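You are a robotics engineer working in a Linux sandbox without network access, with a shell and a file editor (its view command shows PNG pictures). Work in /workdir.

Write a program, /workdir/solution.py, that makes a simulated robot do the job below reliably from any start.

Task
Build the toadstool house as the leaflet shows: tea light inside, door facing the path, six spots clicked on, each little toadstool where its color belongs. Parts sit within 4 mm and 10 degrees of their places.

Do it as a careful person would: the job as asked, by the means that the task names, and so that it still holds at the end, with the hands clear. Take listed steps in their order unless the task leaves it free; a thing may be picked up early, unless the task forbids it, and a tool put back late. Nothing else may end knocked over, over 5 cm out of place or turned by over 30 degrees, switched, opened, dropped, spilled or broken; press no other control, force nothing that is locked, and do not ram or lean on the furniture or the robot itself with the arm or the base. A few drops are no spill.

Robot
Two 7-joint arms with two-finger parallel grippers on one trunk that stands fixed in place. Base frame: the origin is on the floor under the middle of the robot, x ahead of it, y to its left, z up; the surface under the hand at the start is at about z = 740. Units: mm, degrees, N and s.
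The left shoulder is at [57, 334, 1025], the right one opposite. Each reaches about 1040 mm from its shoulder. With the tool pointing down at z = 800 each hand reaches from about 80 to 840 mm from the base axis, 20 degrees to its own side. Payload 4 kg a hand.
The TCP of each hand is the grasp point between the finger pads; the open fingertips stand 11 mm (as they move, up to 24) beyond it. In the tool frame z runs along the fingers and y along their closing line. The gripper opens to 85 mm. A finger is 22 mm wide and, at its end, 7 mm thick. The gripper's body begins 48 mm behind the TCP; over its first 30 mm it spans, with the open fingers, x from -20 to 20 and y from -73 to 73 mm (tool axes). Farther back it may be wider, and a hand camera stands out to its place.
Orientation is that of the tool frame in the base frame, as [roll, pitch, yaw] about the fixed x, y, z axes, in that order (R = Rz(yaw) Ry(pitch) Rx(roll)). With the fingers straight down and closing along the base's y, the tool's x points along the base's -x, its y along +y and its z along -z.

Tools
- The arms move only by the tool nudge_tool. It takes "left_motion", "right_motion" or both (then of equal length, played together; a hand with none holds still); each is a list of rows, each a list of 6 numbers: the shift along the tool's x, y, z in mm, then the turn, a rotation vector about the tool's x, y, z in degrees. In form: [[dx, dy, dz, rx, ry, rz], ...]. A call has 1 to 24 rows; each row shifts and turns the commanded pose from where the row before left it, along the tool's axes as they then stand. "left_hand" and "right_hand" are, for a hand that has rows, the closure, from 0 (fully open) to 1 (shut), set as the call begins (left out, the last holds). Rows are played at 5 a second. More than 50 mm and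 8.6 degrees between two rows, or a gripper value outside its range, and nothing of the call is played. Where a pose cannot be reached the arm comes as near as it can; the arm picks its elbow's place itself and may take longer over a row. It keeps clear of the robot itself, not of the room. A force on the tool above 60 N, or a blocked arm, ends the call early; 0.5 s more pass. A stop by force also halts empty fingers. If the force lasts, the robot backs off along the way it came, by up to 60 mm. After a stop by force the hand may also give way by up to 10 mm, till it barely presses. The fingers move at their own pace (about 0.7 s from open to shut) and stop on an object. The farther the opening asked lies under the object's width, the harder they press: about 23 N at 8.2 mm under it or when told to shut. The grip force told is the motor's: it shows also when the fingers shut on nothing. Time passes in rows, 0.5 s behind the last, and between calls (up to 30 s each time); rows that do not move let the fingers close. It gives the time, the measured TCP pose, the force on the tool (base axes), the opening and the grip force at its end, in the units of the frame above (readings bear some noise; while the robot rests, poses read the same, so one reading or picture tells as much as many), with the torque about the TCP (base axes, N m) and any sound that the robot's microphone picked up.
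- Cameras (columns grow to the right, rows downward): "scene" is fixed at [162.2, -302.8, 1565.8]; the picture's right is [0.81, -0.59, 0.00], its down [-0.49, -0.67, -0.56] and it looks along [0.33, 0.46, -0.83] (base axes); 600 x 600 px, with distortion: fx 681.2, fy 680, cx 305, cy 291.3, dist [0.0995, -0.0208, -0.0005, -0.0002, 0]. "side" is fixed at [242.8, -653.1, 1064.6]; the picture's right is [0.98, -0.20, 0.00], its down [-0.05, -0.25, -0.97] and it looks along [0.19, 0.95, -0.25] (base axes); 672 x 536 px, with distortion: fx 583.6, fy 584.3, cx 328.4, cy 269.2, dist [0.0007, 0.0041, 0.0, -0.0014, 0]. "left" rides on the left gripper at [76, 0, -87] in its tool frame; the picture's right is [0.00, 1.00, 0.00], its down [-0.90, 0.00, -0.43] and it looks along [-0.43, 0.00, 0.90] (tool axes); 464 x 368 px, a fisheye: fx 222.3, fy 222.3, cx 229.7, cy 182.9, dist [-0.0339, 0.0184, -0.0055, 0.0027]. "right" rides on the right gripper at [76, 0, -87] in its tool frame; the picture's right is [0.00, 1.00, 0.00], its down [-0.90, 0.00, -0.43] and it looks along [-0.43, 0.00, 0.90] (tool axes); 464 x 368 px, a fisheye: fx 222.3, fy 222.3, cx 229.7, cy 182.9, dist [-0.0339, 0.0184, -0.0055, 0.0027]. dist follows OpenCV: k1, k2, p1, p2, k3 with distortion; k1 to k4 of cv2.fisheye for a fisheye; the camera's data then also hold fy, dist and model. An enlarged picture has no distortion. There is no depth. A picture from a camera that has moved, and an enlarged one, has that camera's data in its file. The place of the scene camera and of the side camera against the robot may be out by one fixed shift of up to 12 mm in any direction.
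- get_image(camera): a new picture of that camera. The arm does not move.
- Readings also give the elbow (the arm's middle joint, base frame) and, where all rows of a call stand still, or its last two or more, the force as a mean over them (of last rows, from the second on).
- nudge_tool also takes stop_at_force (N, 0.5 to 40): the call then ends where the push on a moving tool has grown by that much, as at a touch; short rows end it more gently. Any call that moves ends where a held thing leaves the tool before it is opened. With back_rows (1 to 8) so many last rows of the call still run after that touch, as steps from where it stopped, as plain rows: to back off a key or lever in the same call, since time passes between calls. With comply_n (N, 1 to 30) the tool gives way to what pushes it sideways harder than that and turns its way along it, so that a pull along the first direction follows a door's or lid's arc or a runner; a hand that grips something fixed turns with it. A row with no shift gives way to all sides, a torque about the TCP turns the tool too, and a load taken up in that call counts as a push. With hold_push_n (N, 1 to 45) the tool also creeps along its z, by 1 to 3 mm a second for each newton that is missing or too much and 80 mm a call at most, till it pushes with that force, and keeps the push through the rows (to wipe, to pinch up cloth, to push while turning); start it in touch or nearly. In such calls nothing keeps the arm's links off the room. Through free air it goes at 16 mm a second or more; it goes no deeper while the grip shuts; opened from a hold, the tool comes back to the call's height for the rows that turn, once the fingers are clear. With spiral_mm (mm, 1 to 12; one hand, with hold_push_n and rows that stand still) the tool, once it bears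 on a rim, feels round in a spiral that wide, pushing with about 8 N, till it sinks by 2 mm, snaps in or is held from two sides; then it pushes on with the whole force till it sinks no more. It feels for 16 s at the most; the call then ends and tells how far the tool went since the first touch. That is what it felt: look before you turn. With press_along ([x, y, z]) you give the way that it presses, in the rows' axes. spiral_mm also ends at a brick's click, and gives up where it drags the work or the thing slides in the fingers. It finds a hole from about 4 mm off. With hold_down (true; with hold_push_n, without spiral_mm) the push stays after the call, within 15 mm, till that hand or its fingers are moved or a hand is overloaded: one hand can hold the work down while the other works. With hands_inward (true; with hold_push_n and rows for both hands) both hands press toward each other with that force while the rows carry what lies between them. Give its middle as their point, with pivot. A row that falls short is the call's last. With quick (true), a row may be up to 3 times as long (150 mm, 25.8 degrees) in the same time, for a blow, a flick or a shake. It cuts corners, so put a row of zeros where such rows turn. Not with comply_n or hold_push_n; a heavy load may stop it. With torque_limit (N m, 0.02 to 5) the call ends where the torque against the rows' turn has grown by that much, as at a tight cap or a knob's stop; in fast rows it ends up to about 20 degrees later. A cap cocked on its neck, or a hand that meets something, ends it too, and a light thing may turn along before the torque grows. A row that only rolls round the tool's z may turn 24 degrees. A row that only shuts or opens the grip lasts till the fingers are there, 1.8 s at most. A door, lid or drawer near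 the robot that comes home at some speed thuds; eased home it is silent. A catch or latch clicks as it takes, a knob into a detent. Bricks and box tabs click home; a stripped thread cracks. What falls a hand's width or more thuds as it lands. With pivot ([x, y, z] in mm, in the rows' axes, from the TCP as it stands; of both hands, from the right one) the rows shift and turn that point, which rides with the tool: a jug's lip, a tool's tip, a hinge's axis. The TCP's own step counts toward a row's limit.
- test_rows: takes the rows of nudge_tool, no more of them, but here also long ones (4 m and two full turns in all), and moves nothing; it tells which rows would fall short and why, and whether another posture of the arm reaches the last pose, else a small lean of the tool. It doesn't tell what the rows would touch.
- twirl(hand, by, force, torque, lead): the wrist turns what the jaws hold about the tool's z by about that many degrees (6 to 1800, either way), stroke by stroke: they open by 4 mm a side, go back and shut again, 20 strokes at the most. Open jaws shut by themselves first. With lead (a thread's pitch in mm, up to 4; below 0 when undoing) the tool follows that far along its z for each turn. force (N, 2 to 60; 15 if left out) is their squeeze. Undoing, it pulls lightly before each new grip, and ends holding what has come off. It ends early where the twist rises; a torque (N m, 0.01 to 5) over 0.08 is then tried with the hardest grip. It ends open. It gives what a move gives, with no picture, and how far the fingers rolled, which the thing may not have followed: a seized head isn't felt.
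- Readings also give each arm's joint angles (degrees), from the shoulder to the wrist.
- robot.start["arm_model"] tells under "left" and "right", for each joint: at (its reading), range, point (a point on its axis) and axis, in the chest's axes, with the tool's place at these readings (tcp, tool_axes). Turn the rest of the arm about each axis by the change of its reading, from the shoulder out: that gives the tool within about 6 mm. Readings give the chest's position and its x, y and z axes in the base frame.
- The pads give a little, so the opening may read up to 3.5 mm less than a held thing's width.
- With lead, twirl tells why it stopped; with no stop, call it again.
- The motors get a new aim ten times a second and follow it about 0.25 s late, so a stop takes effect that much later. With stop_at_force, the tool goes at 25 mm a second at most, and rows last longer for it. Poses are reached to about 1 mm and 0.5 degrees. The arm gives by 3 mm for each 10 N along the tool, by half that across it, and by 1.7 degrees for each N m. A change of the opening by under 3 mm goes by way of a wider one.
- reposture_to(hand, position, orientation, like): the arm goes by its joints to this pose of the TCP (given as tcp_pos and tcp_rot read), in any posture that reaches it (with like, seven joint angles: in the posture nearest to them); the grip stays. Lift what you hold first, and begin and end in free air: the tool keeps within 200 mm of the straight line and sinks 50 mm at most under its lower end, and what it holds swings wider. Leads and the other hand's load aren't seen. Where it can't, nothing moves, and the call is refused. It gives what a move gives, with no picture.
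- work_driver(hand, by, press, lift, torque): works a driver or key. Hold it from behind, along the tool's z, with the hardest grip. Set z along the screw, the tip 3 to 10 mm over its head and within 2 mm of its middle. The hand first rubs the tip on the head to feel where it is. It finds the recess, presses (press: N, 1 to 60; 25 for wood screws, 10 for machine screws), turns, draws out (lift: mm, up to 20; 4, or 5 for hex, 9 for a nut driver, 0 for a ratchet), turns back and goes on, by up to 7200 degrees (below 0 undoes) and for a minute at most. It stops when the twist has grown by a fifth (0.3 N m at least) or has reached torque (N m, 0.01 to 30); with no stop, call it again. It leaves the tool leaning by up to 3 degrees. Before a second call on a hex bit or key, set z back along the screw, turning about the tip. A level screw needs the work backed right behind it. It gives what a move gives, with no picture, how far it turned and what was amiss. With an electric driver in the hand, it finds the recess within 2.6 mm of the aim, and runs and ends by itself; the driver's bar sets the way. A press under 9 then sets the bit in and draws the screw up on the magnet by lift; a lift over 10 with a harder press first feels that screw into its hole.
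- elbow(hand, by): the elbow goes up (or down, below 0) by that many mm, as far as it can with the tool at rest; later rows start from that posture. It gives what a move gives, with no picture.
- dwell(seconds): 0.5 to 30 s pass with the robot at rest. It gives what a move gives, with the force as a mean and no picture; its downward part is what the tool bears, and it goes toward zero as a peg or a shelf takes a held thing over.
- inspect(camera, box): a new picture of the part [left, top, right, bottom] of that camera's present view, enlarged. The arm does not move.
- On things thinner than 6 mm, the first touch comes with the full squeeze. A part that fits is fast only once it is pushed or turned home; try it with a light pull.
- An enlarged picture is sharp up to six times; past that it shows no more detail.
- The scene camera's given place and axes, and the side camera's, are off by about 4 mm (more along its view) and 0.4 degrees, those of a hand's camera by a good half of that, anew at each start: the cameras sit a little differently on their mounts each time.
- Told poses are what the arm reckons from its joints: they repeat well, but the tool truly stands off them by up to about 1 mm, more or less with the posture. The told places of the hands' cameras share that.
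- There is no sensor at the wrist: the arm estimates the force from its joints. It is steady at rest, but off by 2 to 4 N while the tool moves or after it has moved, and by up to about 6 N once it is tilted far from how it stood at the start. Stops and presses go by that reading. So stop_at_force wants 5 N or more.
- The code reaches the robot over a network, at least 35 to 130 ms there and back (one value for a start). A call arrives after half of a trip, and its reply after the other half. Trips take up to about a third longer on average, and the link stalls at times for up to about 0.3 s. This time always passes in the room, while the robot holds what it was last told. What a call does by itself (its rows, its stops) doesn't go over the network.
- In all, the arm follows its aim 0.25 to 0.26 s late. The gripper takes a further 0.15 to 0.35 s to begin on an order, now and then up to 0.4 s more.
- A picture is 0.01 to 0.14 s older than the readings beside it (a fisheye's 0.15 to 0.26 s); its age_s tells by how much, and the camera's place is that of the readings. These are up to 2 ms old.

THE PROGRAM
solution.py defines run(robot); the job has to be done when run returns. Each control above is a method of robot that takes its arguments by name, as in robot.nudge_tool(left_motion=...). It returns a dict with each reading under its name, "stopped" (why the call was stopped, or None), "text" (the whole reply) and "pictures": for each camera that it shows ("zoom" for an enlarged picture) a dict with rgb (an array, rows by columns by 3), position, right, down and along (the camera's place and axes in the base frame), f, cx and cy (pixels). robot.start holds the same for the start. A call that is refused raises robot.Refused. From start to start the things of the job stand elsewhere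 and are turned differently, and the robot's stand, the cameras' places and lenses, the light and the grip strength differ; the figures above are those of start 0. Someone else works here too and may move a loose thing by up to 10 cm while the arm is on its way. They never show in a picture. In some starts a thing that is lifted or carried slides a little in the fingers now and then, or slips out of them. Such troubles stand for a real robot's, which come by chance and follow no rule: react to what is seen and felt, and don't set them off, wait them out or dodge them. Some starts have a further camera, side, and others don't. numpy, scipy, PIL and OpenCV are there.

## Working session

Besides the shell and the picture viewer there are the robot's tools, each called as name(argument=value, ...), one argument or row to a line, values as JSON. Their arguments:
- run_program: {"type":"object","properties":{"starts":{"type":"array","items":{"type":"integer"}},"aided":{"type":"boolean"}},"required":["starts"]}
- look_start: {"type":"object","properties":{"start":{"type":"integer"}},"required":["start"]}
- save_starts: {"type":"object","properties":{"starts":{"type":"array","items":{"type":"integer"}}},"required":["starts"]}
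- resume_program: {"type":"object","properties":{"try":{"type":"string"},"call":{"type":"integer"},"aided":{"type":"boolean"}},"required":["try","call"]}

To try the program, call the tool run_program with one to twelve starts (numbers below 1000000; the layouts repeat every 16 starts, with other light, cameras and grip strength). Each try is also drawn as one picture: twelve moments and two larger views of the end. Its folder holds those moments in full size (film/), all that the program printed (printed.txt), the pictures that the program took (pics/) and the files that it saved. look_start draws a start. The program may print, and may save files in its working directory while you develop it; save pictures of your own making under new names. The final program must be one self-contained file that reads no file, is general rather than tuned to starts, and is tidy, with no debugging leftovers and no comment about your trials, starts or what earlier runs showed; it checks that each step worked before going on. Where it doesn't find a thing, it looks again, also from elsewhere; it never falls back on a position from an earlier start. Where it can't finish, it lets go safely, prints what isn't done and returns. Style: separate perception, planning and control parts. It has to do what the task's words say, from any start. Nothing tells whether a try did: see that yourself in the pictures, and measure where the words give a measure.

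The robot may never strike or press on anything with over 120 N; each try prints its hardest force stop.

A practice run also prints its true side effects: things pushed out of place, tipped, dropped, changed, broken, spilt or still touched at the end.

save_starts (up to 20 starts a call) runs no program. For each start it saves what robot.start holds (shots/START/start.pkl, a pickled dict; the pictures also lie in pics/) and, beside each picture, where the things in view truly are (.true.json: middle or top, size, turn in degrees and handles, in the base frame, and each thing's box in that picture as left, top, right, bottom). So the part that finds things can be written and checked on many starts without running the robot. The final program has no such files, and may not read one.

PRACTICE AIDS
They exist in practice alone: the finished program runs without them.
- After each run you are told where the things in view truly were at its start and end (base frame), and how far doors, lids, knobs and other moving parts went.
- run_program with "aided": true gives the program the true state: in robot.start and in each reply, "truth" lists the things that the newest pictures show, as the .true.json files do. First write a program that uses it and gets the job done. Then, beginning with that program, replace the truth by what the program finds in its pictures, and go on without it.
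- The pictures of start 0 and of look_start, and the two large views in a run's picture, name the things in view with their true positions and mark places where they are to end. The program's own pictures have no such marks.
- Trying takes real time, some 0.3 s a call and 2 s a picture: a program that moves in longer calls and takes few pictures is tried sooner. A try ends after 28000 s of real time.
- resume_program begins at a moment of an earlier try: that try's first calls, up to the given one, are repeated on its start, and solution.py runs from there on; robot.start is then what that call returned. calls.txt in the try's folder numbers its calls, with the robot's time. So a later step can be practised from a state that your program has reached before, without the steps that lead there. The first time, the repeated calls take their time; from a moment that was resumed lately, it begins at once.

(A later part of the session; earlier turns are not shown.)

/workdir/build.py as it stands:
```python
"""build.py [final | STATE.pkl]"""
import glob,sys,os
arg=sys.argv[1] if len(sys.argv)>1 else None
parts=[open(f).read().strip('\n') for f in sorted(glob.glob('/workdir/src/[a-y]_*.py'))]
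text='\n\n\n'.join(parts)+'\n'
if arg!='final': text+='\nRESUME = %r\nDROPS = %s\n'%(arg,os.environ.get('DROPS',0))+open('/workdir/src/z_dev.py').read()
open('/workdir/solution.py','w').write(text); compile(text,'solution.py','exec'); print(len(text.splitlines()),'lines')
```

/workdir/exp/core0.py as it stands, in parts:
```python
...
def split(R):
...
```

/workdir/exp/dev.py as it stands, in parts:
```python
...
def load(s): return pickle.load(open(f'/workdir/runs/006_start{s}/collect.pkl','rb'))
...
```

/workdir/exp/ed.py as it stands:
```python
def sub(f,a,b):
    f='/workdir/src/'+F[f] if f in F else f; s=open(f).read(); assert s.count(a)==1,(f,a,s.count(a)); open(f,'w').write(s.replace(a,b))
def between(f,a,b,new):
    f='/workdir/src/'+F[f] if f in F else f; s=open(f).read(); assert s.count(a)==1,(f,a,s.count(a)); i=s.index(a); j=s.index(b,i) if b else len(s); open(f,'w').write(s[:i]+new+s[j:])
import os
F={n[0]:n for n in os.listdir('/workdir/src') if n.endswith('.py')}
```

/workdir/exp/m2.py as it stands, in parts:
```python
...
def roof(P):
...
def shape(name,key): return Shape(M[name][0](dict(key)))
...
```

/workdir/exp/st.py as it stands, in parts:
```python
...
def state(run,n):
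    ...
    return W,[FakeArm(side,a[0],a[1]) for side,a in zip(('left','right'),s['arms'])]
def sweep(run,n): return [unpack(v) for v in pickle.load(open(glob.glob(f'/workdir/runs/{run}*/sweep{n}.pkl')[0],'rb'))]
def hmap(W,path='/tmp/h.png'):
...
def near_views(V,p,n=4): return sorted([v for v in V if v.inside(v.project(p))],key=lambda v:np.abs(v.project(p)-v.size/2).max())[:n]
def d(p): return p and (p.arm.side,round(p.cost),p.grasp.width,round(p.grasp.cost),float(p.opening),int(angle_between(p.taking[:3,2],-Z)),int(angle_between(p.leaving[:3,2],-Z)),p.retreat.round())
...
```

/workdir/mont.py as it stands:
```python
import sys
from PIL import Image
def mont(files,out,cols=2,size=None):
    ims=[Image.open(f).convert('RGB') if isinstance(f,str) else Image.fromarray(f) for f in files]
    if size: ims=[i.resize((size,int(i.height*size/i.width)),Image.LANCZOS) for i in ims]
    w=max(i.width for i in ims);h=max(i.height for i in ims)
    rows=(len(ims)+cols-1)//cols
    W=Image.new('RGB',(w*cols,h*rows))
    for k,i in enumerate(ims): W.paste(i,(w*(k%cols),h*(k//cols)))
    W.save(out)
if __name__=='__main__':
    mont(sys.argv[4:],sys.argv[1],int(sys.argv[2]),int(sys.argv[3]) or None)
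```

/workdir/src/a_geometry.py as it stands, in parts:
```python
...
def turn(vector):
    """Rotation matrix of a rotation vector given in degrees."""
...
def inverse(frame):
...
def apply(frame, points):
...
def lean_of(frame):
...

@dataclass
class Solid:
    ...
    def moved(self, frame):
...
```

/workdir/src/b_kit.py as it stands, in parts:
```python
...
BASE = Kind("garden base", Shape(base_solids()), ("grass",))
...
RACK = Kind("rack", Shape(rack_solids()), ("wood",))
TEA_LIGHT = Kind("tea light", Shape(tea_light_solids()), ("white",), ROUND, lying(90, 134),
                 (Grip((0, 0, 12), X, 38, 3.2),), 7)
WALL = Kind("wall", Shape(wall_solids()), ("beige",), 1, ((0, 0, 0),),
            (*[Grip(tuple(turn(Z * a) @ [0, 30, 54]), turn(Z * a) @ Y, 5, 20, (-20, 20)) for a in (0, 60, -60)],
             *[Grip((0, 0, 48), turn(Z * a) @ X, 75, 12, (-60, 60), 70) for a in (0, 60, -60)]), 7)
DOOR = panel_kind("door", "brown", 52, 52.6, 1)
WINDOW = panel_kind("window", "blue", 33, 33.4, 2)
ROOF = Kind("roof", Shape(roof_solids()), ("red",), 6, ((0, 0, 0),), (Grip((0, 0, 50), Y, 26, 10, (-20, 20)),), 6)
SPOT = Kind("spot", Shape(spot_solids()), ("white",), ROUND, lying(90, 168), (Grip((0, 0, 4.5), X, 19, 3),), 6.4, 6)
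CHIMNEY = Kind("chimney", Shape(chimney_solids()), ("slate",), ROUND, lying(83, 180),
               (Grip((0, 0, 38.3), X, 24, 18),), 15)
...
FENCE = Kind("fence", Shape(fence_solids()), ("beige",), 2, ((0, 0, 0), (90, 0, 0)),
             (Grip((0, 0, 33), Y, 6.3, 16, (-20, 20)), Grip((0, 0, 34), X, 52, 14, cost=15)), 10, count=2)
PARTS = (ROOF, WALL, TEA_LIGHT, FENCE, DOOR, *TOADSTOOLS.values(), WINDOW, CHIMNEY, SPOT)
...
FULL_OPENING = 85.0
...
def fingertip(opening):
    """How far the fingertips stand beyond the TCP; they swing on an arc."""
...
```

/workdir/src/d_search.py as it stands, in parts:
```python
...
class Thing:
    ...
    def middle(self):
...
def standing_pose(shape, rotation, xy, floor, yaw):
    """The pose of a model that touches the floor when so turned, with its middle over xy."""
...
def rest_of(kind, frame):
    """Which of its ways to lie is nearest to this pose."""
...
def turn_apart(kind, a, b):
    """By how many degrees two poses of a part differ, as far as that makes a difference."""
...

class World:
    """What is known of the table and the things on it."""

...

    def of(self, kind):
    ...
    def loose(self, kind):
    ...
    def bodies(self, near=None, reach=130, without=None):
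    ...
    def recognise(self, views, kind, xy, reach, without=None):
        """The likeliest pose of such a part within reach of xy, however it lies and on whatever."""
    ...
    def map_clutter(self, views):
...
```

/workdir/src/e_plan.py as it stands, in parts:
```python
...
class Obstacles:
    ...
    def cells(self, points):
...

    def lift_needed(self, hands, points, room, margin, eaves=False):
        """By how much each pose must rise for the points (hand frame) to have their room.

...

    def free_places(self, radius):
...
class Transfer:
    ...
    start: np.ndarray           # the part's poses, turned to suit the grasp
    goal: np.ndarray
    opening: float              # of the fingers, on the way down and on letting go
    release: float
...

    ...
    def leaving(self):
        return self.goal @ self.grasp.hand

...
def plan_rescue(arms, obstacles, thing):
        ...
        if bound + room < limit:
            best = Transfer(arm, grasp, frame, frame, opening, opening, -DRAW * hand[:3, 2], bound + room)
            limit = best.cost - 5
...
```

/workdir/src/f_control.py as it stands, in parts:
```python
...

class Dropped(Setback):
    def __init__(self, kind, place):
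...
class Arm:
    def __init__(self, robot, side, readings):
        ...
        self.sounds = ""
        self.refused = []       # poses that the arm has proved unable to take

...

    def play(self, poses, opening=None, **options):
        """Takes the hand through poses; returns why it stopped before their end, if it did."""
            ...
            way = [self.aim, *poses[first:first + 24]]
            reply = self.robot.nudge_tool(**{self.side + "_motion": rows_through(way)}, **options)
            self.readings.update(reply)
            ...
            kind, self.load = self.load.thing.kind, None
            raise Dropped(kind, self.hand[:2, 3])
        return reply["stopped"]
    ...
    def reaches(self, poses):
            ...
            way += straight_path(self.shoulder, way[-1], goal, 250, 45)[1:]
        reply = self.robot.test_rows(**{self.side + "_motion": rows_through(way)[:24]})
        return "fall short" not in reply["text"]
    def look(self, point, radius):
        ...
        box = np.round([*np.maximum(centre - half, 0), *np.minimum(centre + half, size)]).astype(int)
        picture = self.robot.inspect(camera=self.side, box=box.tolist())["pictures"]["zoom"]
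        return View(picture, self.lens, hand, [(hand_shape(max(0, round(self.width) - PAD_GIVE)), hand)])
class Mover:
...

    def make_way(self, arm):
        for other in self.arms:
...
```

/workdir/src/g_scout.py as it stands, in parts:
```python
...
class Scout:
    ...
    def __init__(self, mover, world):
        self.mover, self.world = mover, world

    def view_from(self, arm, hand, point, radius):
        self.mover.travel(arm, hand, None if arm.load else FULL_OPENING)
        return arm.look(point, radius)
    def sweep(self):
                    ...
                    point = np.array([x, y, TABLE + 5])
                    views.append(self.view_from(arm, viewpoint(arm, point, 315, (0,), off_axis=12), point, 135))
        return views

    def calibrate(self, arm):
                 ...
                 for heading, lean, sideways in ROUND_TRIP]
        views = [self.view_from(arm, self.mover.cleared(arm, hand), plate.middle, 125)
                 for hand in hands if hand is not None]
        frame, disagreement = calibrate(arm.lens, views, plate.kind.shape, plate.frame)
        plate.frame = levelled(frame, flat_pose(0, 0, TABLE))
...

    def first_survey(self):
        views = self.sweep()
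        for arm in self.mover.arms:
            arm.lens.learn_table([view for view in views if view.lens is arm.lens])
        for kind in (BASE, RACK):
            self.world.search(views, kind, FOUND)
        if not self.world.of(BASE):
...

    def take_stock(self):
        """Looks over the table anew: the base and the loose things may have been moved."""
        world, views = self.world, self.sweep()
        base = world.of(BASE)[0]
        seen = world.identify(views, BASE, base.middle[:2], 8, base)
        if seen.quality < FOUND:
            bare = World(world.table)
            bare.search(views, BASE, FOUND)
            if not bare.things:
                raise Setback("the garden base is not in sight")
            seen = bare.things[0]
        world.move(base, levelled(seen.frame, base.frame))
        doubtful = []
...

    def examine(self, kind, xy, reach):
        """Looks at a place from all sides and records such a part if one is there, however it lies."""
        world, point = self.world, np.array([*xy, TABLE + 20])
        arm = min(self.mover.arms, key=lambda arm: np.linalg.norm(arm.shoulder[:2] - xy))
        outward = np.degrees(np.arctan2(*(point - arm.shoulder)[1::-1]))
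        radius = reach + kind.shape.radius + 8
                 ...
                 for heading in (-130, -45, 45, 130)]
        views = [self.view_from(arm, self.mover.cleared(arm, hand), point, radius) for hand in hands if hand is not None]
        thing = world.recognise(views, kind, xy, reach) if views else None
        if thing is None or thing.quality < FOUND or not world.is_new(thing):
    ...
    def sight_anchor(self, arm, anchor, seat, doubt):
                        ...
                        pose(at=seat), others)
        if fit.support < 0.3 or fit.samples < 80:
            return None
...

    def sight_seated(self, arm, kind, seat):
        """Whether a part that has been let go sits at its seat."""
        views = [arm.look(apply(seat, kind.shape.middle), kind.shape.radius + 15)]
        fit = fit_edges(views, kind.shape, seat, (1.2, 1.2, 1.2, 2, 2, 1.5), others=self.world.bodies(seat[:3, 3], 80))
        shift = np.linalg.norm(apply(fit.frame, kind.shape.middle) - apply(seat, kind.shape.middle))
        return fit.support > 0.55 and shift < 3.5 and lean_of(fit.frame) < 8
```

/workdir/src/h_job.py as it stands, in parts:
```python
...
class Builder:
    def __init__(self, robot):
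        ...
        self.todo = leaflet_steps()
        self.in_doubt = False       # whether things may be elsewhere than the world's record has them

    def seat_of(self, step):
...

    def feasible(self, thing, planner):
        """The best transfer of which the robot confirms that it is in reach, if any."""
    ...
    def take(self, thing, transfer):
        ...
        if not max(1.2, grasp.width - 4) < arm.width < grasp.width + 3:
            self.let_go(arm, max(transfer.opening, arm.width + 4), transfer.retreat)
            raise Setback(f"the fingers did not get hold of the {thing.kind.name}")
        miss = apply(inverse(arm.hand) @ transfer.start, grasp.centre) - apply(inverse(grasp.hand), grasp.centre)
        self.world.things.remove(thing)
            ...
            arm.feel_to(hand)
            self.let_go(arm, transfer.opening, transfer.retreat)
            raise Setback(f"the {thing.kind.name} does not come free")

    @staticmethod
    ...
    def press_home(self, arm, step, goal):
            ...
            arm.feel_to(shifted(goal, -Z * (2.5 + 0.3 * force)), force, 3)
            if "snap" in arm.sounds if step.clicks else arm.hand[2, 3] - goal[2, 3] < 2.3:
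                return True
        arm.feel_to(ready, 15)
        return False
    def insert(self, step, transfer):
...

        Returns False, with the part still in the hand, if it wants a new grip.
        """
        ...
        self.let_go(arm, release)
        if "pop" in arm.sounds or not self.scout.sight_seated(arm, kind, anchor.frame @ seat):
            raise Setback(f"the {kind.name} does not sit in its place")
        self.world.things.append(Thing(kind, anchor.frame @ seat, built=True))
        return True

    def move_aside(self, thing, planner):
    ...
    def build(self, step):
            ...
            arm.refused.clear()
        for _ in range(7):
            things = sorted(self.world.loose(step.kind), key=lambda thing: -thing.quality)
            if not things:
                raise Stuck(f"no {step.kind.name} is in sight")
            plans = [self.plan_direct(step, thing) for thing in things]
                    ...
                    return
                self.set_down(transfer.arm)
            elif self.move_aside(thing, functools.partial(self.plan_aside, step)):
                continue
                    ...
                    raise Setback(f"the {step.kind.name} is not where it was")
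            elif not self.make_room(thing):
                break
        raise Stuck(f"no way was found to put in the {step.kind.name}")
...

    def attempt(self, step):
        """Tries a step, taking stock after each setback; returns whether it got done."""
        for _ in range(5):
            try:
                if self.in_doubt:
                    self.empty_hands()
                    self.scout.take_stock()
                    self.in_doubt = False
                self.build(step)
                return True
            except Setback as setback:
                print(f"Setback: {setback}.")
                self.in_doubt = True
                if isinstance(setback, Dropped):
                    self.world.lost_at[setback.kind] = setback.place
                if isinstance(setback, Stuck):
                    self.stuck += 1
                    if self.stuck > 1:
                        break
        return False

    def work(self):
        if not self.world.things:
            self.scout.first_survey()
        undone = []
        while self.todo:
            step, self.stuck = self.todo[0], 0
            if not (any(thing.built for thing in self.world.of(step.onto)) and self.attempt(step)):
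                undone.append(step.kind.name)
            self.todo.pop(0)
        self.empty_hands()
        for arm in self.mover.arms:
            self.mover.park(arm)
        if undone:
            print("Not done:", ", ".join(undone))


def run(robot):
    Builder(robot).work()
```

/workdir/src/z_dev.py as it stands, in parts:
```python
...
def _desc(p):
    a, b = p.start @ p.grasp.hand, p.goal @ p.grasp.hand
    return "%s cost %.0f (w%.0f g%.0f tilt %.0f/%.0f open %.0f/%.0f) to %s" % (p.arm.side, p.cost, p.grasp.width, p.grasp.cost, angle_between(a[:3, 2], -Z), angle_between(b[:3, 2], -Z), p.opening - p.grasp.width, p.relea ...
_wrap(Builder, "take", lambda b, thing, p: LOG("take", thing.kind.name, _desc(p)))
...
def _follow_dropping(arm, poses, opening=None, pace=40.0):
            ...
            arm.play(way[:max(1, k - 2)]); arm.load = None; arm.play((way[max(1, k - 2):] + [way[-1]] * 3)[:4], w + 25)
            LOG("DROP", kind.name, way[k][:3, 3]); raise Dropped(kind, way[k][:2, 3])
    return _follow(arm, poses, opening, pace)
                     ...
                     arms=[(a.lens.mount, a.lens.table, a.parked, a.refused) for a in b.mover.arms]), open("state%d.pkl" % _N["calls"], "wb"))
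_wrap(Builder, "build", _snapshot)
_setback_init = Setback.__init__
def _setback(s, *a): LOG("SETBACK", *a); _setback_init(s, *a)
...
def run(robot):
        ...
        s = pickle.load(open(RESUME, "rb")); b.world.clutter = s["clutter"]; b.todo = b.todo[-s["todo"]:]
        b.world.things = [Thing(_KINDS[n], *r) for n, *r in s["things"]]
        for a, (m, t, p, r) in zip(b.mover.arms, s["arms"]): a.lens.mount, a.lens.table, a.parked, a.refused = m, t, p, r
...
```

```bash
cd /workdir && cat exp/dev.py | head -30; cat > /tmp/t1.py <<'EOF'
exec(open('/workdir/exp/st.py').read())
import time
def test(W,A,t):
    t0=time.time(); o=Obstacles(W,t); p=plan_rescue(A,o,t); print(t.kind.name,t.middle.round(),round(lean_of(t.frame)),'rescue',d(p),'%.1fs'%(time.time()-t0))
    if p: print('   closing',p.taking[:3,1].round(2),'centre',p.grasp.centre.round(1), 'tip-centre',(apply(inverse(p.grasp.hand),p.grasp.centre)-(0,0,fingertip(p.grasp.width))).round(1))
    t0=time.time(); p=plan_set_down(A,o,t,0,t.middle); print('   aside',d(p),'%.1fs'%(time.time()-t0))
W,A=state('012_start8',417)
for t in W.loose(SPOT): test(W,A,t)
W,A=state('011_start2',596)
for t in W.things:
    if not t.built and t.kind in PARTS: test(W,A,t)
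W,A=state('012_start9',606); V=sweep('012_start9',606)
print([(t.kind.name,t.middle.round()) for t in W.things if not t.built])
EOF
OMP_NUM_THREADS=1 python3 /tmp/t1.py; ls /tmp/*.pkl /tmp/*.py | head -60
```

```text
import sys,pickle,glob,json,time; sys.path.insert(0,'/workdir')
for _f in sorted(glob.glob('/workdir/src/[a-y]_*.py')): exec(compile(open(_f).read(),_f,'exec'))
from mont import mont
np.set_printoptions(precision=2,suppress=True,linewidth=170)
def overlay(view,bodies,sc=2):
    im=cv2.resize(view.rgb,None,fx=sc,fy=sc,interpolation=cv2.INTER_CUBIC)
    for k,(shape,frame) in enumerate(bodies):
        P=edge_samples(view,shape,frame,bodies[:k]+bodies[k+1:],1500)[0]
        for p in view.project(apply(frame,P)): cv2.circle(im,tuple(np.round(((p+.5)*sc-.5)*8).astype(int)),5,(0,255,255),-1,cv2.LINE_AA,3)
    return im
def truth(s):
    out={}
    for f in glob.glob(f'/workdir/shots/{s%16}/pics/*.true.json'):
        for t in json.load(open(f))['things']: out[(t['name'],tuple(t['centre']))]=t
    return list(out.values())
NAMES={'garden base':BASE,'battery tea light':TEA_LIGHT,'house wall':WALL,'door panel':DOOR,'window panel':WINDOW,'toadstool roof':ROOF,'chimney':CHIMNEY}
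def kind_of(t):
    n=t['name']
    if n in NAMES: return NAMES[n]
    if n=='little toadstool': return TOADSTOOLS[{46:'orange',40:'yellow',36:'purple'}[int(t['size'][2])]]
    if 'spot' in n: return SPOT
    if 'fence' in n: return FENCE
    if 'rack' in n and abs(t['size'][0]-169)<40 and abs(t['size'][1]-201)<10: return RACK
def true_frame(t): return flat_pose(t['centre'][0],t['centre'][1],t['foot_top_z'][0],t['yaw'])
def load(s): return pickle.load(open(f'/workdir/runs/006_start{s}/collect.pkl','rb'))
STARTS=(0,1,5,6,9,10,11,15)
PAL=dict(table=(90,110,90),wood=(200,150,90),grass=(40,160,30),white=(255,255,255),stone=(170,170,200),slate=(60,60,110),beige=(255,220,170),pane=(255,120,200),brown=(110,50,10),blue=(0,80,255),red=(220,0,0),orange=(255,128,0),yellow=(255,255,0),purple=(150,0,220))
def labels(v):
    e=v.evidence.astype(np.float32); im=np.array([PAL[c] for c in COLOURS],np.uint8)[e.argmax(0)]; im[e.max(0)<0]=0; return im
def compare(W,s):
spot [ 614. -302.  746.] 0 rescue ('right', 105, 19, 51, 24.0, 14, 14, array([ 8., 13., 58.])) 3.3s
   closing [ 0.87 -0.5  -0.  ] centre [0.  0.1 5.8] tip-centre [-1.7 -0.  -2.1]
   aside ('right', 118, 19, 18, 24.0, 10, 9, array([ 0., -0., 35.])) 3.4s
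fence [505. -87. 771.] 0 rescue ('right', 13, 52, 12, 68.0, 0, 0, array([ 0.,  0., 60.])) 4.9s
   closing [-0.02 -1.    0.  ] centre [ 0.  -0.1 26.5] tip-centre [ -0.9  -0.  -14.4]
   aside ('right', 10, 6.3, 0, 22.3, 0, 0, array([ 0., -0., 35.])) 0.3s
fence [ 503. -175.  771.] 0 rescue ('right', 13, 52, 12, 68.0, 0, 0, array([ 0.,  0., 60.])) 4.9s
   closing [-0.02 -1.    0.  ] centre [ 0.  -0.1 26.5] tip-centre [ -0.9  -0.  -14.4]
   aside ('right', 10, 6.3, 0, 22.3, 0, 0, array([-0.,  0., 35.])) 0.1s
orange toadstool [ 345. -167.  763.] 0 rescue ('right', 14, 31, 10, 47.0, 14, 14, array([13., -8., 58.])) 4.8s
   closing [-0.5  -0.87 -0.  ] centre [ 0.  -0.  36.2] tip-centre [  0.   -0.  -26.3]
   aside ('right', 10, 31.2, 0, 47.2, 0, 0, array([-0.,  0., 35.])) 0.3s
spot [ 330. -324.  749.] 90 rescue None 4.0s
   aside None 0.7s
yellow toadstool [544. 169. 763.] 74 rescue ('left', 119, 27, 77, 35.0, 30, 30, array([-19.,  23.,  52.])) 2.7s
   closing [-0.76 -0.65  0.  ] centre [ 0.3  0.  30.4] tip-centre [ 8.5  0.  -2.3]
   aside None 1.2s
[('rack', array([626., -40., 750.])), ('fence', array([610.,  47., 744.]))]
/tmp/baseP.pkl
/tmp/baseP2.pkl
/tmp/baseP3.pkl
/tmp/c2.py
/tmp/cal.pkl
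/tmp/col.pkl
/tmp/e1.py
/tmp/m1.py
/tmp/m3.py
/tmp/m4.py
/tmp/parts.pkl
/tmp/prof.py
/tmp/r.py
/tmp/t.py
/tmp/t1.py
/tmp/u.py
/tmp/v.py
/tmp/world0.pkl
/tmp/world10.pkl
/tmp/world15.pkl
/tmp/world5.pkl
/tmp/world9.pkl
```

```bash
cd /workdir && cat > /tmp/t1.py <<'EOF'
exec(open('/workdir/exp/st.py').read())
import time
def test(W,A,t):
    t0=time.time(); o=Obstacles(W,t); p=plan_rescue(A,o,t); print(t.kind.name,t.middle.round(),round(lean_of(t.frame)),'rescue',d(p),'%.1fs'%(time.time()-t0))
    if p: print('   closing',p.taking[:3,1].round(2),'centre',p.grasp.centre.round(1), 'tip-centre',(apply(inverse(p.grasp.hand),p.grasp.centre)-(0,0,fingertip(p.grasp.width))).round(1))
    t0=time.time(); p=plan_set_down(A,o,t,0,t.middle); print('   aside',d(p),'%.1fs'%(time.time()-t0))
W,A=state('012_start9',606); V=sweep('012_start9',606)
W.things=[t for t in W.things if t.built or t.kind is RACK]
t=W.recognise(near_views(V,np.array([610,47,745])),FENCE,np.array([610.,47]),25); print(t.quality); W.things.append(t)
W.map_clutter(V); test(W,A,t)
W.things.remove(t)
pl,room=Obstacles(W).free_places(90); xy=pl[np.argmin(np.linalg.norm(pl-(500,250),axis=1))]; print(xy)
for kind,R in ((FENCE,turn((90,0,0))),(WALL,turn((90,0,0))),(WALL,turn((90,0,0))@turn((0,0,60))),(WALL,turn((180,0,0))),(DOOR,turn((90,0,0))),(WINDOW,turn((-90,0,0))),(WINDOW,turn((180,0,0))),(TEA_LIGHT,turn((134,0,0))),(SPOT,turn((168,0,0))),(CHIMNEY,turn((180,0,0)))):
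    f=standing_pose(kind.shape,R,xy,740,30); t=Thing(kind,f,rest_of(kind,f)); W.things.append(t); test(W,A,t)
    o=Obstacles(W,t); print('   any rest',[(r,d(plan_set_down(A,o,t,r,t.middle))) for r in range(1,t.rest+1)]); W.things.remove(t)
EOF
OMP_NUM_THREADS=1 python3 /tmp/t1.py
```

```text
0.7687612795559174
fence [611.  50. 753.] 98 rescue ('left', 50, 44, 48, 60.0, 0, 0, array([-0.,  0., 60.])) 5.4s
   closing [-1.   0.1  0. ] centre [16.5 -0.3 20.2] tip-centre [ 5.4  0.  -6.7]
   aside None 0.5s
[480. 240.]
fence [480. 240. 744.] 90 rescue ('left', 45, 27, 44, 43.0, 0, 0, array([-0.,  0., 60.])) 5.6s
   closing [ 0.5  -0.87  0.  ] centre [ 5.   0.6 27. ] tip-centre [ 1.   0.  -2.5]
   aside ('right', 162, 52, 61, 57.0, 45, 45, array([ 0.,  0., 35.])) 0.3s
   any rest [(1, ('left', 60, 52, 43, 68.0, 0, 0, array([ 0.,  0., 35.])))]
wall [480. 240. 772.] 90 rescue ('left', 19, 62, 18, 78.0, 0, 0, array([ 0., -0., 60.])) 9.3s
   closing [ 0.5  -0.87  0.  ] centre [ 2.5 29.8 31. ] tip-centre [  1.    0.  -33.2]
   aside ('right', 129, 75, 70, 84.0, 45, 45, array([ 0.,  0., 35.])) 0.8s
   any rest []
wall [480. 240. 772.] 90 rescue ('left', 20, 62, 19, 78.0, 0, 0, array([ 0., -0., 60.])) 9.1s
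   closing [ 0.5  -0.87  0.  ] centre [23.8 18.6 31. ] tip-centre [  0.3   0.  -33.3]
   aside ('right', 129, 75, 70, 84.0, 44, 45, array([-0., -0., 35.])) 0.6s
   any rest []
wall [480. 240. 771.] 180 rescue ('left', 14, 65, 14, 81.0, 0, 0, array([-0., -0., 60.])) 8.8s
   closing [-0.5  -0.87  0.  ] centre [-2.3 -4.  16.3] tip-centre [ -0.1   0.  -18.3]
   aside None 0.5s
   any rest []
door [480. 240. 746.] 90 rescue ('left', 19, 23, 18, 39.0, 0, 0, array([ 0., -0., 60.])) 3.9s
   closing [-0.87 -0.5   0.  ] centre [ 0.   4.9 27.8] tip-centre [-0.2 -0.  -7.4]
   aside ('right', 66, 22.8, 15, 38.8, 45, 45, array([ 0.,  0., 35.])) 0.8s
   any rest [(1, ('left', 16, 22.8, 8, 38.8, 0, 0, array([ 0.,  0., 35.])))]
window [480. 240. 746.] 90 rescue ('left', 17, 25, 16, 41.0, 0, 0, array([-0.,  0., 60.])) 2.5s
   closing [-0.87 -0.5  -0.  ] centre [ 0.  -4.5 11.9] tip-centre [ 0.1  0.  -8.1]
   aside ('left', 77, 24.8, 12, 40.8, 30, 59, array([ 0.,  0., 35.])) 0.8s
   any rest [(1, None), (2, ('left', 16, 24.8, 8, 40.8, 0, 0, array([ 0.,  0., 35.])))]
window [480. 240. 756.] 180 rescue ('left', 11, 12, 10, 28.0, 0, 0, array([-0., -0., 60.])) 2.7s
   closing [ 0.5  -0.87  0.  ] centre [ 2.  -0.  11.7] tip-centre [ -0.6   0.  -18.9]
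   aside None 0.4s
   any rest [(1, None)]
tea light [480. 240. 753.] 134 rescue ('left', 13, 38, 12, 54.0, 0, 0, array([ 0.,  0., 60.])) 3.5s
   closing [-0.87 -0.5  -0.  ] centre [0.  0.1 7.2] tip-centre [ -1.5  -0.  -17.2]
   aside None 0.1s
   any rest [(1, ('left', 34, 38, 0, 54.0, 28, 14, array([ 0.,  0., 35.]))), (2, ('left', 16, 38, 0, 54.0, 0, 0, array([ 0.,  0., 35.])))]
spot [480. 240. 746.] 168 rescue ('left', 19, 19, 18, 35.0, 0, 0, array([ 0., -0., 60.])) 1.4s
   closing [-0.87 -0.5  -0.  ] centre [-0.   0.   3.7] tip-centre [-1.2 -0.  -6.8]
   aside None 0.2s
   any rest [(1, ('right', 69, 19, 18, 35.0, 63, 14, array([ 0.,  0., 35.]))), (2, ('left', 16, 19, 0, 35.0, 11, 11, array([ 0.,  0., 35.])))]
chimney [480. 240. 761.] 180 rescue ('left', 12, 19, 12, 35.0, 0, 0, array([-0., -0., 60.])) 3.1s
   closing [ 0. -1.  0.] centre [ 0.2  0.1 24.9] tip-centre [  0.2   0.  -11. ]
   aside None 0.3s
   any rest [(1, None), (2, ('left', 36, 24, 30, 40.0, 0, 0, array([ 0.,  0., 35.])))]
```

```bash
cd /workdir && cat > /tmp/t2.py <<'EOF'
import pickle,glob,json,numpy as np
for s in sorted(map(int,[p.split('/')[-1] for p in glob.glob('shots/*')])):
    d=pickle.load(open(f'shots/{s}/start.pkl','rb'))
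    T=[t for f in glob.glob(f'shots/{s}/pics/*scene*.true.json') for t in json.load(open(f))['things']]
    b=[t for t in T if t['name']=='garden base']
    print(s,d['chest position'],np.round(d['chest axes'][0],3),d['left_tcp_pos'],d['right_tcp_pos'],b and (b[0]['centre'],b[0]['foot_top_z'],b[0]['yaw']))
EOF
python3 /tmp/t2.py; grep -h "anchor" runs/012_*/log.txt | awk '{for(i=1;i<=NF;i++) if($i=="sup") print $(i-1), $(i+1)}' | sort | awk '{a[$1]=a[$1]" "$2} END{for(k in a){n=split(a[k],v," "); print k,n,v[1],v[2],v[3],v[int(n/10)],v[int(n/2)],v[n]}}'; grep -h "seated" runs/012_*/log.txt | awk '{for(i=1;i<=NF;i++) if($i=="sup") print $(i-1), $(i+1)}' | sort | awk '{a[$1]=a[$1]" "$2} END{for(k in a){n=split(a[k],v," "); print k,n,v[1],v[2],v[3],v[int(n/2)],v[n]}}'
```

```text
0 [-0.2, 0.0, 1024.7] [ 1. -0.  0.] [476.3, 261.3, 995.1] [512.7, -181.3, 1023.5] ([480.0, 150.0, 751.0], [740.0, 763.0], -90.0)
1 [0.0, -0.0, 1024.8] [ 1. -0.  0.] [515.5, 173.0, 1042.0] [518.3, -163.3, 1012.0] ([544.0, 206.0, 751.0], [740.0, 763.0], -10.0)
2 [0.1, -0.1, 1024.9] [ 1. -0.  0.] [442.6, 123.9, 1046.8] [475.5, -264.7, 1039.5] ([558.0, 106.0, 751.0], [740.0, 763.0], 89.0)
3 [-0.1, 0.2, 1025.0] [ 1. -0.  0.] [439.9, 319.5, 1046.8] [375.3, -24.2, 1026.8] ([571.0, 247.0, 751.0], [740.0, 763.0], -86.0)
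4 [-0.0, 0.2, 1024.7] [ 1. -0.  0.] [480.4, 254.3, 1044.1] [516.3, -170.6, 1034.5] ([504.0, 67.0, 751.0], [740.0, 763.0], -4.0)
5 [-0.1, -0.2, 1024.9] [ 1. -0.  0.] [506.1, 197.3, 1018.2] [477.1, -261.5, 1000.9] ([589.0, 109.0, 751.0], [740.0, 763.0], 81.0)
6 [-0.2, -0.0, 1024.8] [ 1. -0.  0.] [462.0, 287.2, 1029.6] [513.9, -176.6, 980.5] ([659.0, 193.0, 751.0], [740.0, 763.0], -94.0)
7 [0.1, 0.2, 1025.0] [ 1. -0.  0.] [550.5, 365.8, 980.7] [448.6, -100.7, 1044.3] ([393.0, 254.0, 751.0], [740.0, 763.0], 88.0)
8 [0.1, 0.1, 1024.8] [ 1. -0.  0.] [442.6, 125.9, 1076.9] [488.8, -237.6, 982.0] ([480.0, 86.0, 751.0], [740.0, 763.0], -89.0)
9 [0.0, -0.0, 1024.7] [1. 0. 0.] [490.2, 234.5, 990.9] [439.8, -135.4, 1069.9] ([683.0, 213.0, 751.0], [740.0, 763.0], -97.0)
10 [0.1, 0.0, 1024.7] [ 1. -0.  0.] [483.2, 248.5, 1049.5] [502.9, -206.7, 1031.9] ([496.0, 104.0, 751.0], [740.0, 763.0], -90.0)
11 [-0.2, 0.1, 1024.9] [ 1. -0.  0.] [501.2, 210.2, 1044.3] [520.1, -157.7, 1022.6] ([596.0, 183.0, 751.0], [740.0, 763.0], -89.0)
12 [0.1, 0.1, 1024.9] [ 1. -0.  0.] [507.6, 327.8, 995.1] [508.2, -191.9, 980.2] ([530.0, 150.0, 751.0], [740.0, 763.0], -90.0)
13 [0.1, -0.0, 1024.8] [ 1. -0.  0.] [483.7, 247.8, 1075.0] [416.0, -195.9, 1074.4] ([573.0, 166.0, 751.0], [740.0, 763.0], -84.0)
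14 [0.0, -0.0, 1024.9] [ 1. -0.  0.] [532.0, 332.0, 982.4] [528.3, -126.2, 1017.6] ([572.0, 297.0, 751.0], [740.0, 763.0], -4.0)
15 [-0.1, 0.1, 1024.8] [1. 0. 0.] [487.8, 239.7, 1007.1] [505.5, -199.9, 1015.5] ([640.0, 159.0, 751.0], [740.0, 763.0], -177.0)
base 91 0.54 0.60 0.68 0.70 0.79 1.00
wall 57 0.00 0.00 0.00 0.00 0.80 0.91
roof 94 0.71 0.72 0.76 0.79 0.87 1.00
light 8 0.84 0.89 0.89 0.89 0.91
window 14 0.80 0.87 0.87 0.92 0.97
fence 11 0.71 0.72 0.73 0.76 0.85
chimney 6 0.89 0.93 0.93 0.93 0.96
wall 7 0.76 0.77 0.80 0.80 0.86
spot 41 0.97 0.97 0.98 0.98 0.99
roof 7 0.90 0.91 0.91 0.91 0.93
toadstool 19 1.00 1.00 1.00 1.00 1.00
door 7 0.87 0.89 0.89 0.89 0.95
```

```bash
cd /workdir && cat > /tmp/e2.py <<'EOF'
exec(open('/workdir/exp/ed.py').read())
sub('e','''    goal: np.ndarray
    opening''','''    goal: np.ndarray            # None: wherever it can be left
    opening''')
sub('e','''        return self.goal @ self.grasp.hand''','''        return self.taking if self.goal is None else self.goal @ self.grasp.hand''')
sub('e','Transfer(arm, grasp, frame, frame, opening','Transfer(arm, grasp, frame, None, opening')
sub('g','if fit.support < 0.3 or fit.samples < 80:','if fit.support < 0.43 or fit.samples < 80:')
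sub('g','''        self.mover, self.world = mover, world

''','''        self.mover, self.world = mover, world
        self.surveyed = False

''')
sub('g','''                    views.append(self.view_from(arm, viewpoint(arm, point, 315, (0,), off_axis=12), point, 135))
        return views
''','''                    views += self.views_from(arm, [viewpoint(arm, point, 315, (0,), off_axis=12)], point, 135)
        return views
''')
between('g','    def view_from','    def sweep','''    def views_from(self, arm, hands, point, radius):
        """Pictures of a point from those of the poses that are in reach."""
        views = []
        for hand in hands:
            if hand is not None:
                self.mover.travel(arm, self.mover.cleared(arm, hand), FULL_OPENING)
                views.append(arm.look(point, radius))
        return views

''')
sub('g','''        views = [self.view_from(arm, self.mover.cleared(arm, hand), plate.middle, 125)
                 for hand in hands if hand is not None]
''','''        views = self.views_from(arm, hands, plate.middle, 125)
''')
sub('g','''        views = [self.view_from(arm, self.mover.cleared(arm, hand), point, radius) for hand in hands if hand is not None]
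''','''        views = self.views_from(arm, hands, point, radius)
''')
sub('g','''    def first_survey(self):
        views = self.sweep()
''','''    def take_stock(self):
        """Looks over the whole table and records where everything is."""
        views = self.sweep()
        if self.surveyed:
            self.resurvey(views)
        else:
            self.survey(views)
            self.surveyed = True

    def survey(self, views):
        self.world.things.clear()
''')
sub('g','''    def take_stock(self):
        """Looks over the table anew: the base and the loose things may have been moved."""
        world, views = self.world, self.sweep()
        base = world.of(BASE)[0]
''','''    def resurvey(self, views):
        """The base and the loose things may have been moved."""
        world, base = self.world, self.world.of(BASE)[0]
''')
sub('g','''    def examine(self, kind, xy, reach):
        """Looks at a place from all sides and records such a part if one is there, however it lies."""
        world, point = self.world, np.array([*xy, TABLE + 20])
''','''    def examine(self, kind, xy, reach):
        """Looks at a place from all sides and records such a part if one is there, however it lies."""
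        world = self.world
        point = np.array([*xy, TABLE + 20 + 0.7 * Obstacles(world).height_at(xy)])
''')
sub('e','''    def lift_needed(self''','''    def height_at(self, xy):
        return np.clip(self.layers[8][self.cells(xy)] - self.table, 0, 100)

    def lift_needed(self''')
between('g','    def sight_seated','','''    def sight_seated(self, arm, kind, seat):
        """Whether a part that has been let go sits at its seat."""
        views = [arm.look(apply(seat, kind.shape.middle), kind.shape.radius + 15)]
        fit = fit_edges(views, kind.shape, seat, (1.2, 1.2, 1.2, 2, 2, 1.5), others=self.world.bodies(seat[:3, 3], 80))
        return fit.support > 0.55 and sits_at(kind, fit.frame, seat)
''')
sub('d','''class World:''','''def sits_at(kind, frame, seat):
    shift = apply(frame, kind.shape.middle) - apply(seat, kind.shape.middle)
    return np.linalg.norm(shift) < 3.2 and turn_apart(kind, frame, seat) < 7


class World:''')

sub('h','''        self.in_doubt = False       # whether things may be elsewhere than the world's record has them
''','''        self.in_doubt = True        # whether things may be elsewhere than the world's record has them
        self.pressed = False        # whether the part of the present step has been pressed home
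''')
sub('h','''            self.let_go(arm, max(transfer.opening, arm.width + 4), transfer.retreat)
''','''            self.let_go(arm, max(transfer.opening, arm.width + 4), transfer.retreat)
            arm.refused.append(hand)
''')
sub('h','''            self.let_go(arm, transfer.opening, transfer.retreat)
            raise''','''            self.let_go(arm, transfer.opening, transfer.retreat)
            arm.refused.append(hand)
            raise''')
sub('h','''            if "snap" in arm.sounds if step.clicks else arm.hand[2, 3] - goal[2, 3] < 2.3:
                return True
''','''            home = arm.hand[2, 3] - goal[2, 3] < 2.3 and (force > TOUCH or not step.clicks)
            self.pressed = home or step.clicks and "snap" in arm.sounds
            if self.pressed:
                return True
''')
sub('h','''        if "pop" in arm.sounds or not self.scout.sight_seated(arm, kind, anchor.frame @ seat):
            raise Setback(f"the {kind.name} does not sit in its place")
        self.world.things.append(Thing(kind, anchor.frame @ seat, built=True))
        return True
''','''        self.pressed = "pop" not in arm.sounds
        if self.pressed and self.scout.sight_seated(arm, kind, anchor.frame @ seat):
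            self.world.things.append(Thing(kind, anchor.frame @ seat, built=True))
            return True
        if self.scout.examine(kind, mouth[:2], 15) is None:
            raise Lost(kind, mouth[:2], "is not in its place")
        return self.adopt(step)

    def adopt(self, step):
        """Counts a part as built in if it is seen to sit in its seat; a spot must have been pressed on."""
        seat = self.seat_of(step)
        for thing in self.world.loose(step.kind):
            if sits_at(step.kind, thing.frame, seat) and (self.pressed or not step.clicks):
                self.world.things.remove(thing)
                self.world.things.append(Thing(step.kind, seat if step.kind.symmetry > 6 else thing.frame, built=True))
                return True
        return False
''')
sub('h','''        Returns False, with the part still in the hand, if it wants a new grip.''','''        Returns False if the part wants a new grip; it may then still be in the hand.''')
sub('h','''        for arm in self.mover.arms:
            arm.refused.clear()
        for _ in range(7):
            things''','''        for _ in range(7):
            if self.adopt(step):
                return
            things''')
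sub('h','''                self.set_down(transfer.arm)
            elif''','''                self.empty_hands()
            elif''')
sub('h','''            elif not self.make_room(thing):
                break''','''            elif not (self.move_aside(thing, self.plan_rescue) or self.make_room(thing)):
                break''')
sub('h','''    def feasible(self''','''    def plan_rescue(self, thing):
        return plan_rescue(self.mover.arms, Obstacles(self.world, thing), thing)

    def feasible(self''')
between('h','    def attempt','def run','''    def attempt(self, step):
        """Tries a step, taking stock after each setback; returns whether it got done."""
        patience, self.pressed = 6, False
        self.mover.forget_refusals()
        while patience > 0:
            try:
                self.empty_hands()
                if self.in_doubt:
                    self.scout.take_stock()
                    self.in_doubt = False
                if not any(thing.built for thing in self.world.of(step.onto)):
                    return False
                self.build(step)
                return True
            except Setback as setback:
                print(f"Setback: {setback}.")
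                patience, self.in_doubt = patience - 1, True
                if isinstance(setback, Lost):
                    self.world.lost_at[setback.kind] = setback.place
                if isinstance(setback, Stuck):
                    patience -= 2
                    self.mover.forget_refusals()
        return False

    def clear_away(self):
        """Leaves the hands empty and away from the work."""
        for _ in range(3):
            try:
                self.empty_hands()
                for arm in self.mover.arms:
                    self.mover.park(arm)
                return
            except Setback as setback:
                print(f"Setback: {setback}.")

    def work(self):
        for _ in range(2):
            for step in list(self.todo):
                if self.attempt(step):
                    self.todo.remove(step)
                elif not self.scout.surveyed:
                    break
        self.clear_away()
        print("Not done: " + ", ".join(step.kind.name for step in self.todo) if self.todo else "The house is built.")


''')
between('f','class Dropped','@dataclass','''class Lost(Setback):
    """A part has gone astray near a known place."""

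    def __init__(self, kind, place, how):
        super().__init__(f"the {kind.name} {how}")
        self.kind, self.place = kind, place


''')
sub('f','raise Dropped(kind, self.hand[:2, 3])','raise Lost(kind, self.hand[:2, 3], "slipped out of the fingers")')
sub('f','''    def play(self, poses''','''    def command(self, tool, **arguments):
        try:
            return getattr(self.robot, tool)(**arguments)
        except self.robot.Refused as refusal:
            raise Setback(f"{tool} was refused: {refusal}") from refusal

    def play(self, poses''')
sub('f','self.robot.nudge_tool(**{','self.command("nudge_tool", **{')
sub('f','self.robot.test_rows(**{','self.command("test_rows", **{')
sub('f','self.robot.inspect(camera','self.command("inspect", camera')
sub('f','''    def make_way(self''','''    def forget_refusals(self):
        for arm in self.arms:
            arm.refused.clear()

    def make_way(self''')
sub('f','''        self.refused = []       # poses that the arm has proved unable to take''','''        self.refused = []       # poses that the arm could not take, or in which it got no hold''')
sub('z','raise Dropped(kind, way[k][:2, 3])','raise Lost(kind, way[k][:2, 3], "was dropped on purpose")')
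sub('z','''        b.world.things = [Thing''','''        b.scout.surveyed, b.in_doubt = True, False
        b.world.things = [Thing''')
sub('z','p.release - p.grasp.width, p.goal[:3, 3])','p.release - p.grasp.width, "RESCUE" if p.goal is None else p.goal[:3, 3])')
sub('z','a, b = p.start @ p.grasp.hand, p.goal @ p.grasp.hand','a, b = p.taking, p.leaving')
sub('z','''_wrap(Builder, "build", _snapshot)''','''_wrap(Builder, "build", _snapshot)
_wrap(Builder, "adopt", None, lambda r, b, step: r and LOG("ADOPTED", step.kind.name))''')
EOF
python3 /tmp/e2.py && python3 build.py && cat exp/sum.py
```

```text
2232 lines
"""sum.py RUN [from_step to_step] : condensed log"""
import sys,glob,re
for f in sorted(glob.glob(f'/workdir/runs/{sys.argv[1]}*/log.txt')):
    print('==',f.split('/')[-2]); out=''
    for l in open(f):
        w=l.split()
        if len(w)<3: continue
        if w[2]=='STEP': out+='\n%s %s %s:'%(w[1],w[3],w[4][:5])
        elif w[2]=='take': m=re.search(r'(left|right) cost (\d+) \(w(\d+) g(\d+) tilt (\S+)',l); out+=' %s%s t%s'%(m[1][0].upper(),m[2],m[5])+('' if ' to ' not in l else '')
        elif w[2]=='PRESS': out+=' P%s%.1f'%('+' if w[3]=='True' else '-',float(re.search(r'\[(.*)\]',l)[1].split()[2]))
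        elif w[2]=='SETBACK': out+=' !%s %s'%(w[1],' '.join(w[3:]))
        elif w[2]=='DROP': out+=' DROP'
        elif w[2]=='SETDOWN': out+=' down'+w[3][0]
        elif w[2]=='Traceback': out+=' TRACEBACK'
        elif w[2]=='test': out+=' (test)'
        elif w[2]=='calibrated': out+=' cal %.2f'%float(w[4])
        elif w[2].startswith('fit'):
            if w[3]=='examine': q=re.search(r'examine (\S+).* q (\S+) rest (\d).* lean (\d+)',l); out+=' E#%s:%s,%s,l%s'%(w[2][3:],q[1][:4],q[2][1:],q[4])
            elif w[3]=='locate': q=re.search(r'(True|False) q (\S+) rest (\d)',l); out+=' q%s%s%s'%(q[2][1:],'' if q[3]=='0' else 'r'+q[3],'' if q[1]=='True' else 'X#'+w[2][3:])
            else:
                m=re.search(r'sup (\S+) n (\d+) \[(.*?)\] \[(.*?)\]',l); s=float(m[1]); d=[float(x) for x in m[3].split()]; r=[float(x) for x in m[4].split()]
                nd=sum(x*x for x in d)**.5; nr=sum(x*x for x in r)**.5
                if (s<.68 and int(m[2])>=80) or nd>(2.2 if w[3]=='seated' else 1.6) or nr>3.5: out+=' [#%s %s %.2f d%.1f,%.1f,%.1f r%.0f,%.0f]'%(w[2][3:],w[3],s,*d,*r[:2])
        elif 'heard' in l and 'snap' not in l: out+=' <%s>'%re.search(r'heard: (.*?) (chain|$)',l)[1]
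    print(out)
```

```bash
cd /workdir && cat > /tmp/e3.py <<'EOF'
exec(open('/workdir/exp/ed.py').read())
sub('h','Thing(step.kind, seat if step.kind.symmetry > 6 else thing.frame, built=True)','Thing(step.kind, seat, built=True)')
sub('h','''                if not any(thing.built for thing in self.world.of(step.onto)):
                    return False
''','')
sub('h','''        for _ in range(2):
            for step in list(self.todo):
                if self.attempt(step):
                    self.todo.remove(step)
                elif not self.scout.surveyed:
                    break
''','''        """Takes the steps in their order; once the roof is on, one that fails is put off till the end."""
        for _ in range(2):
            for step in list(self.todo):
                if self.attempt(step):
                    self.todo.remove(step)
                elif not any(roof.built for roof in self.world.of(ROOF)):
                    break
''')
EOF
python3 /tmp/e3.py && python3 build.py && sed -i "s/elif w\[2\]=='DROP'/elif w[2]=='ADOPTED': out+=' ADOPTED'\n        elif w[2]=='DROP'/; s/('' if ' to ' not in l else '')/(' RESCUE' if 'RESCUE' in l else '')/" exp/sum.py
```

```text
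2231 lines
```

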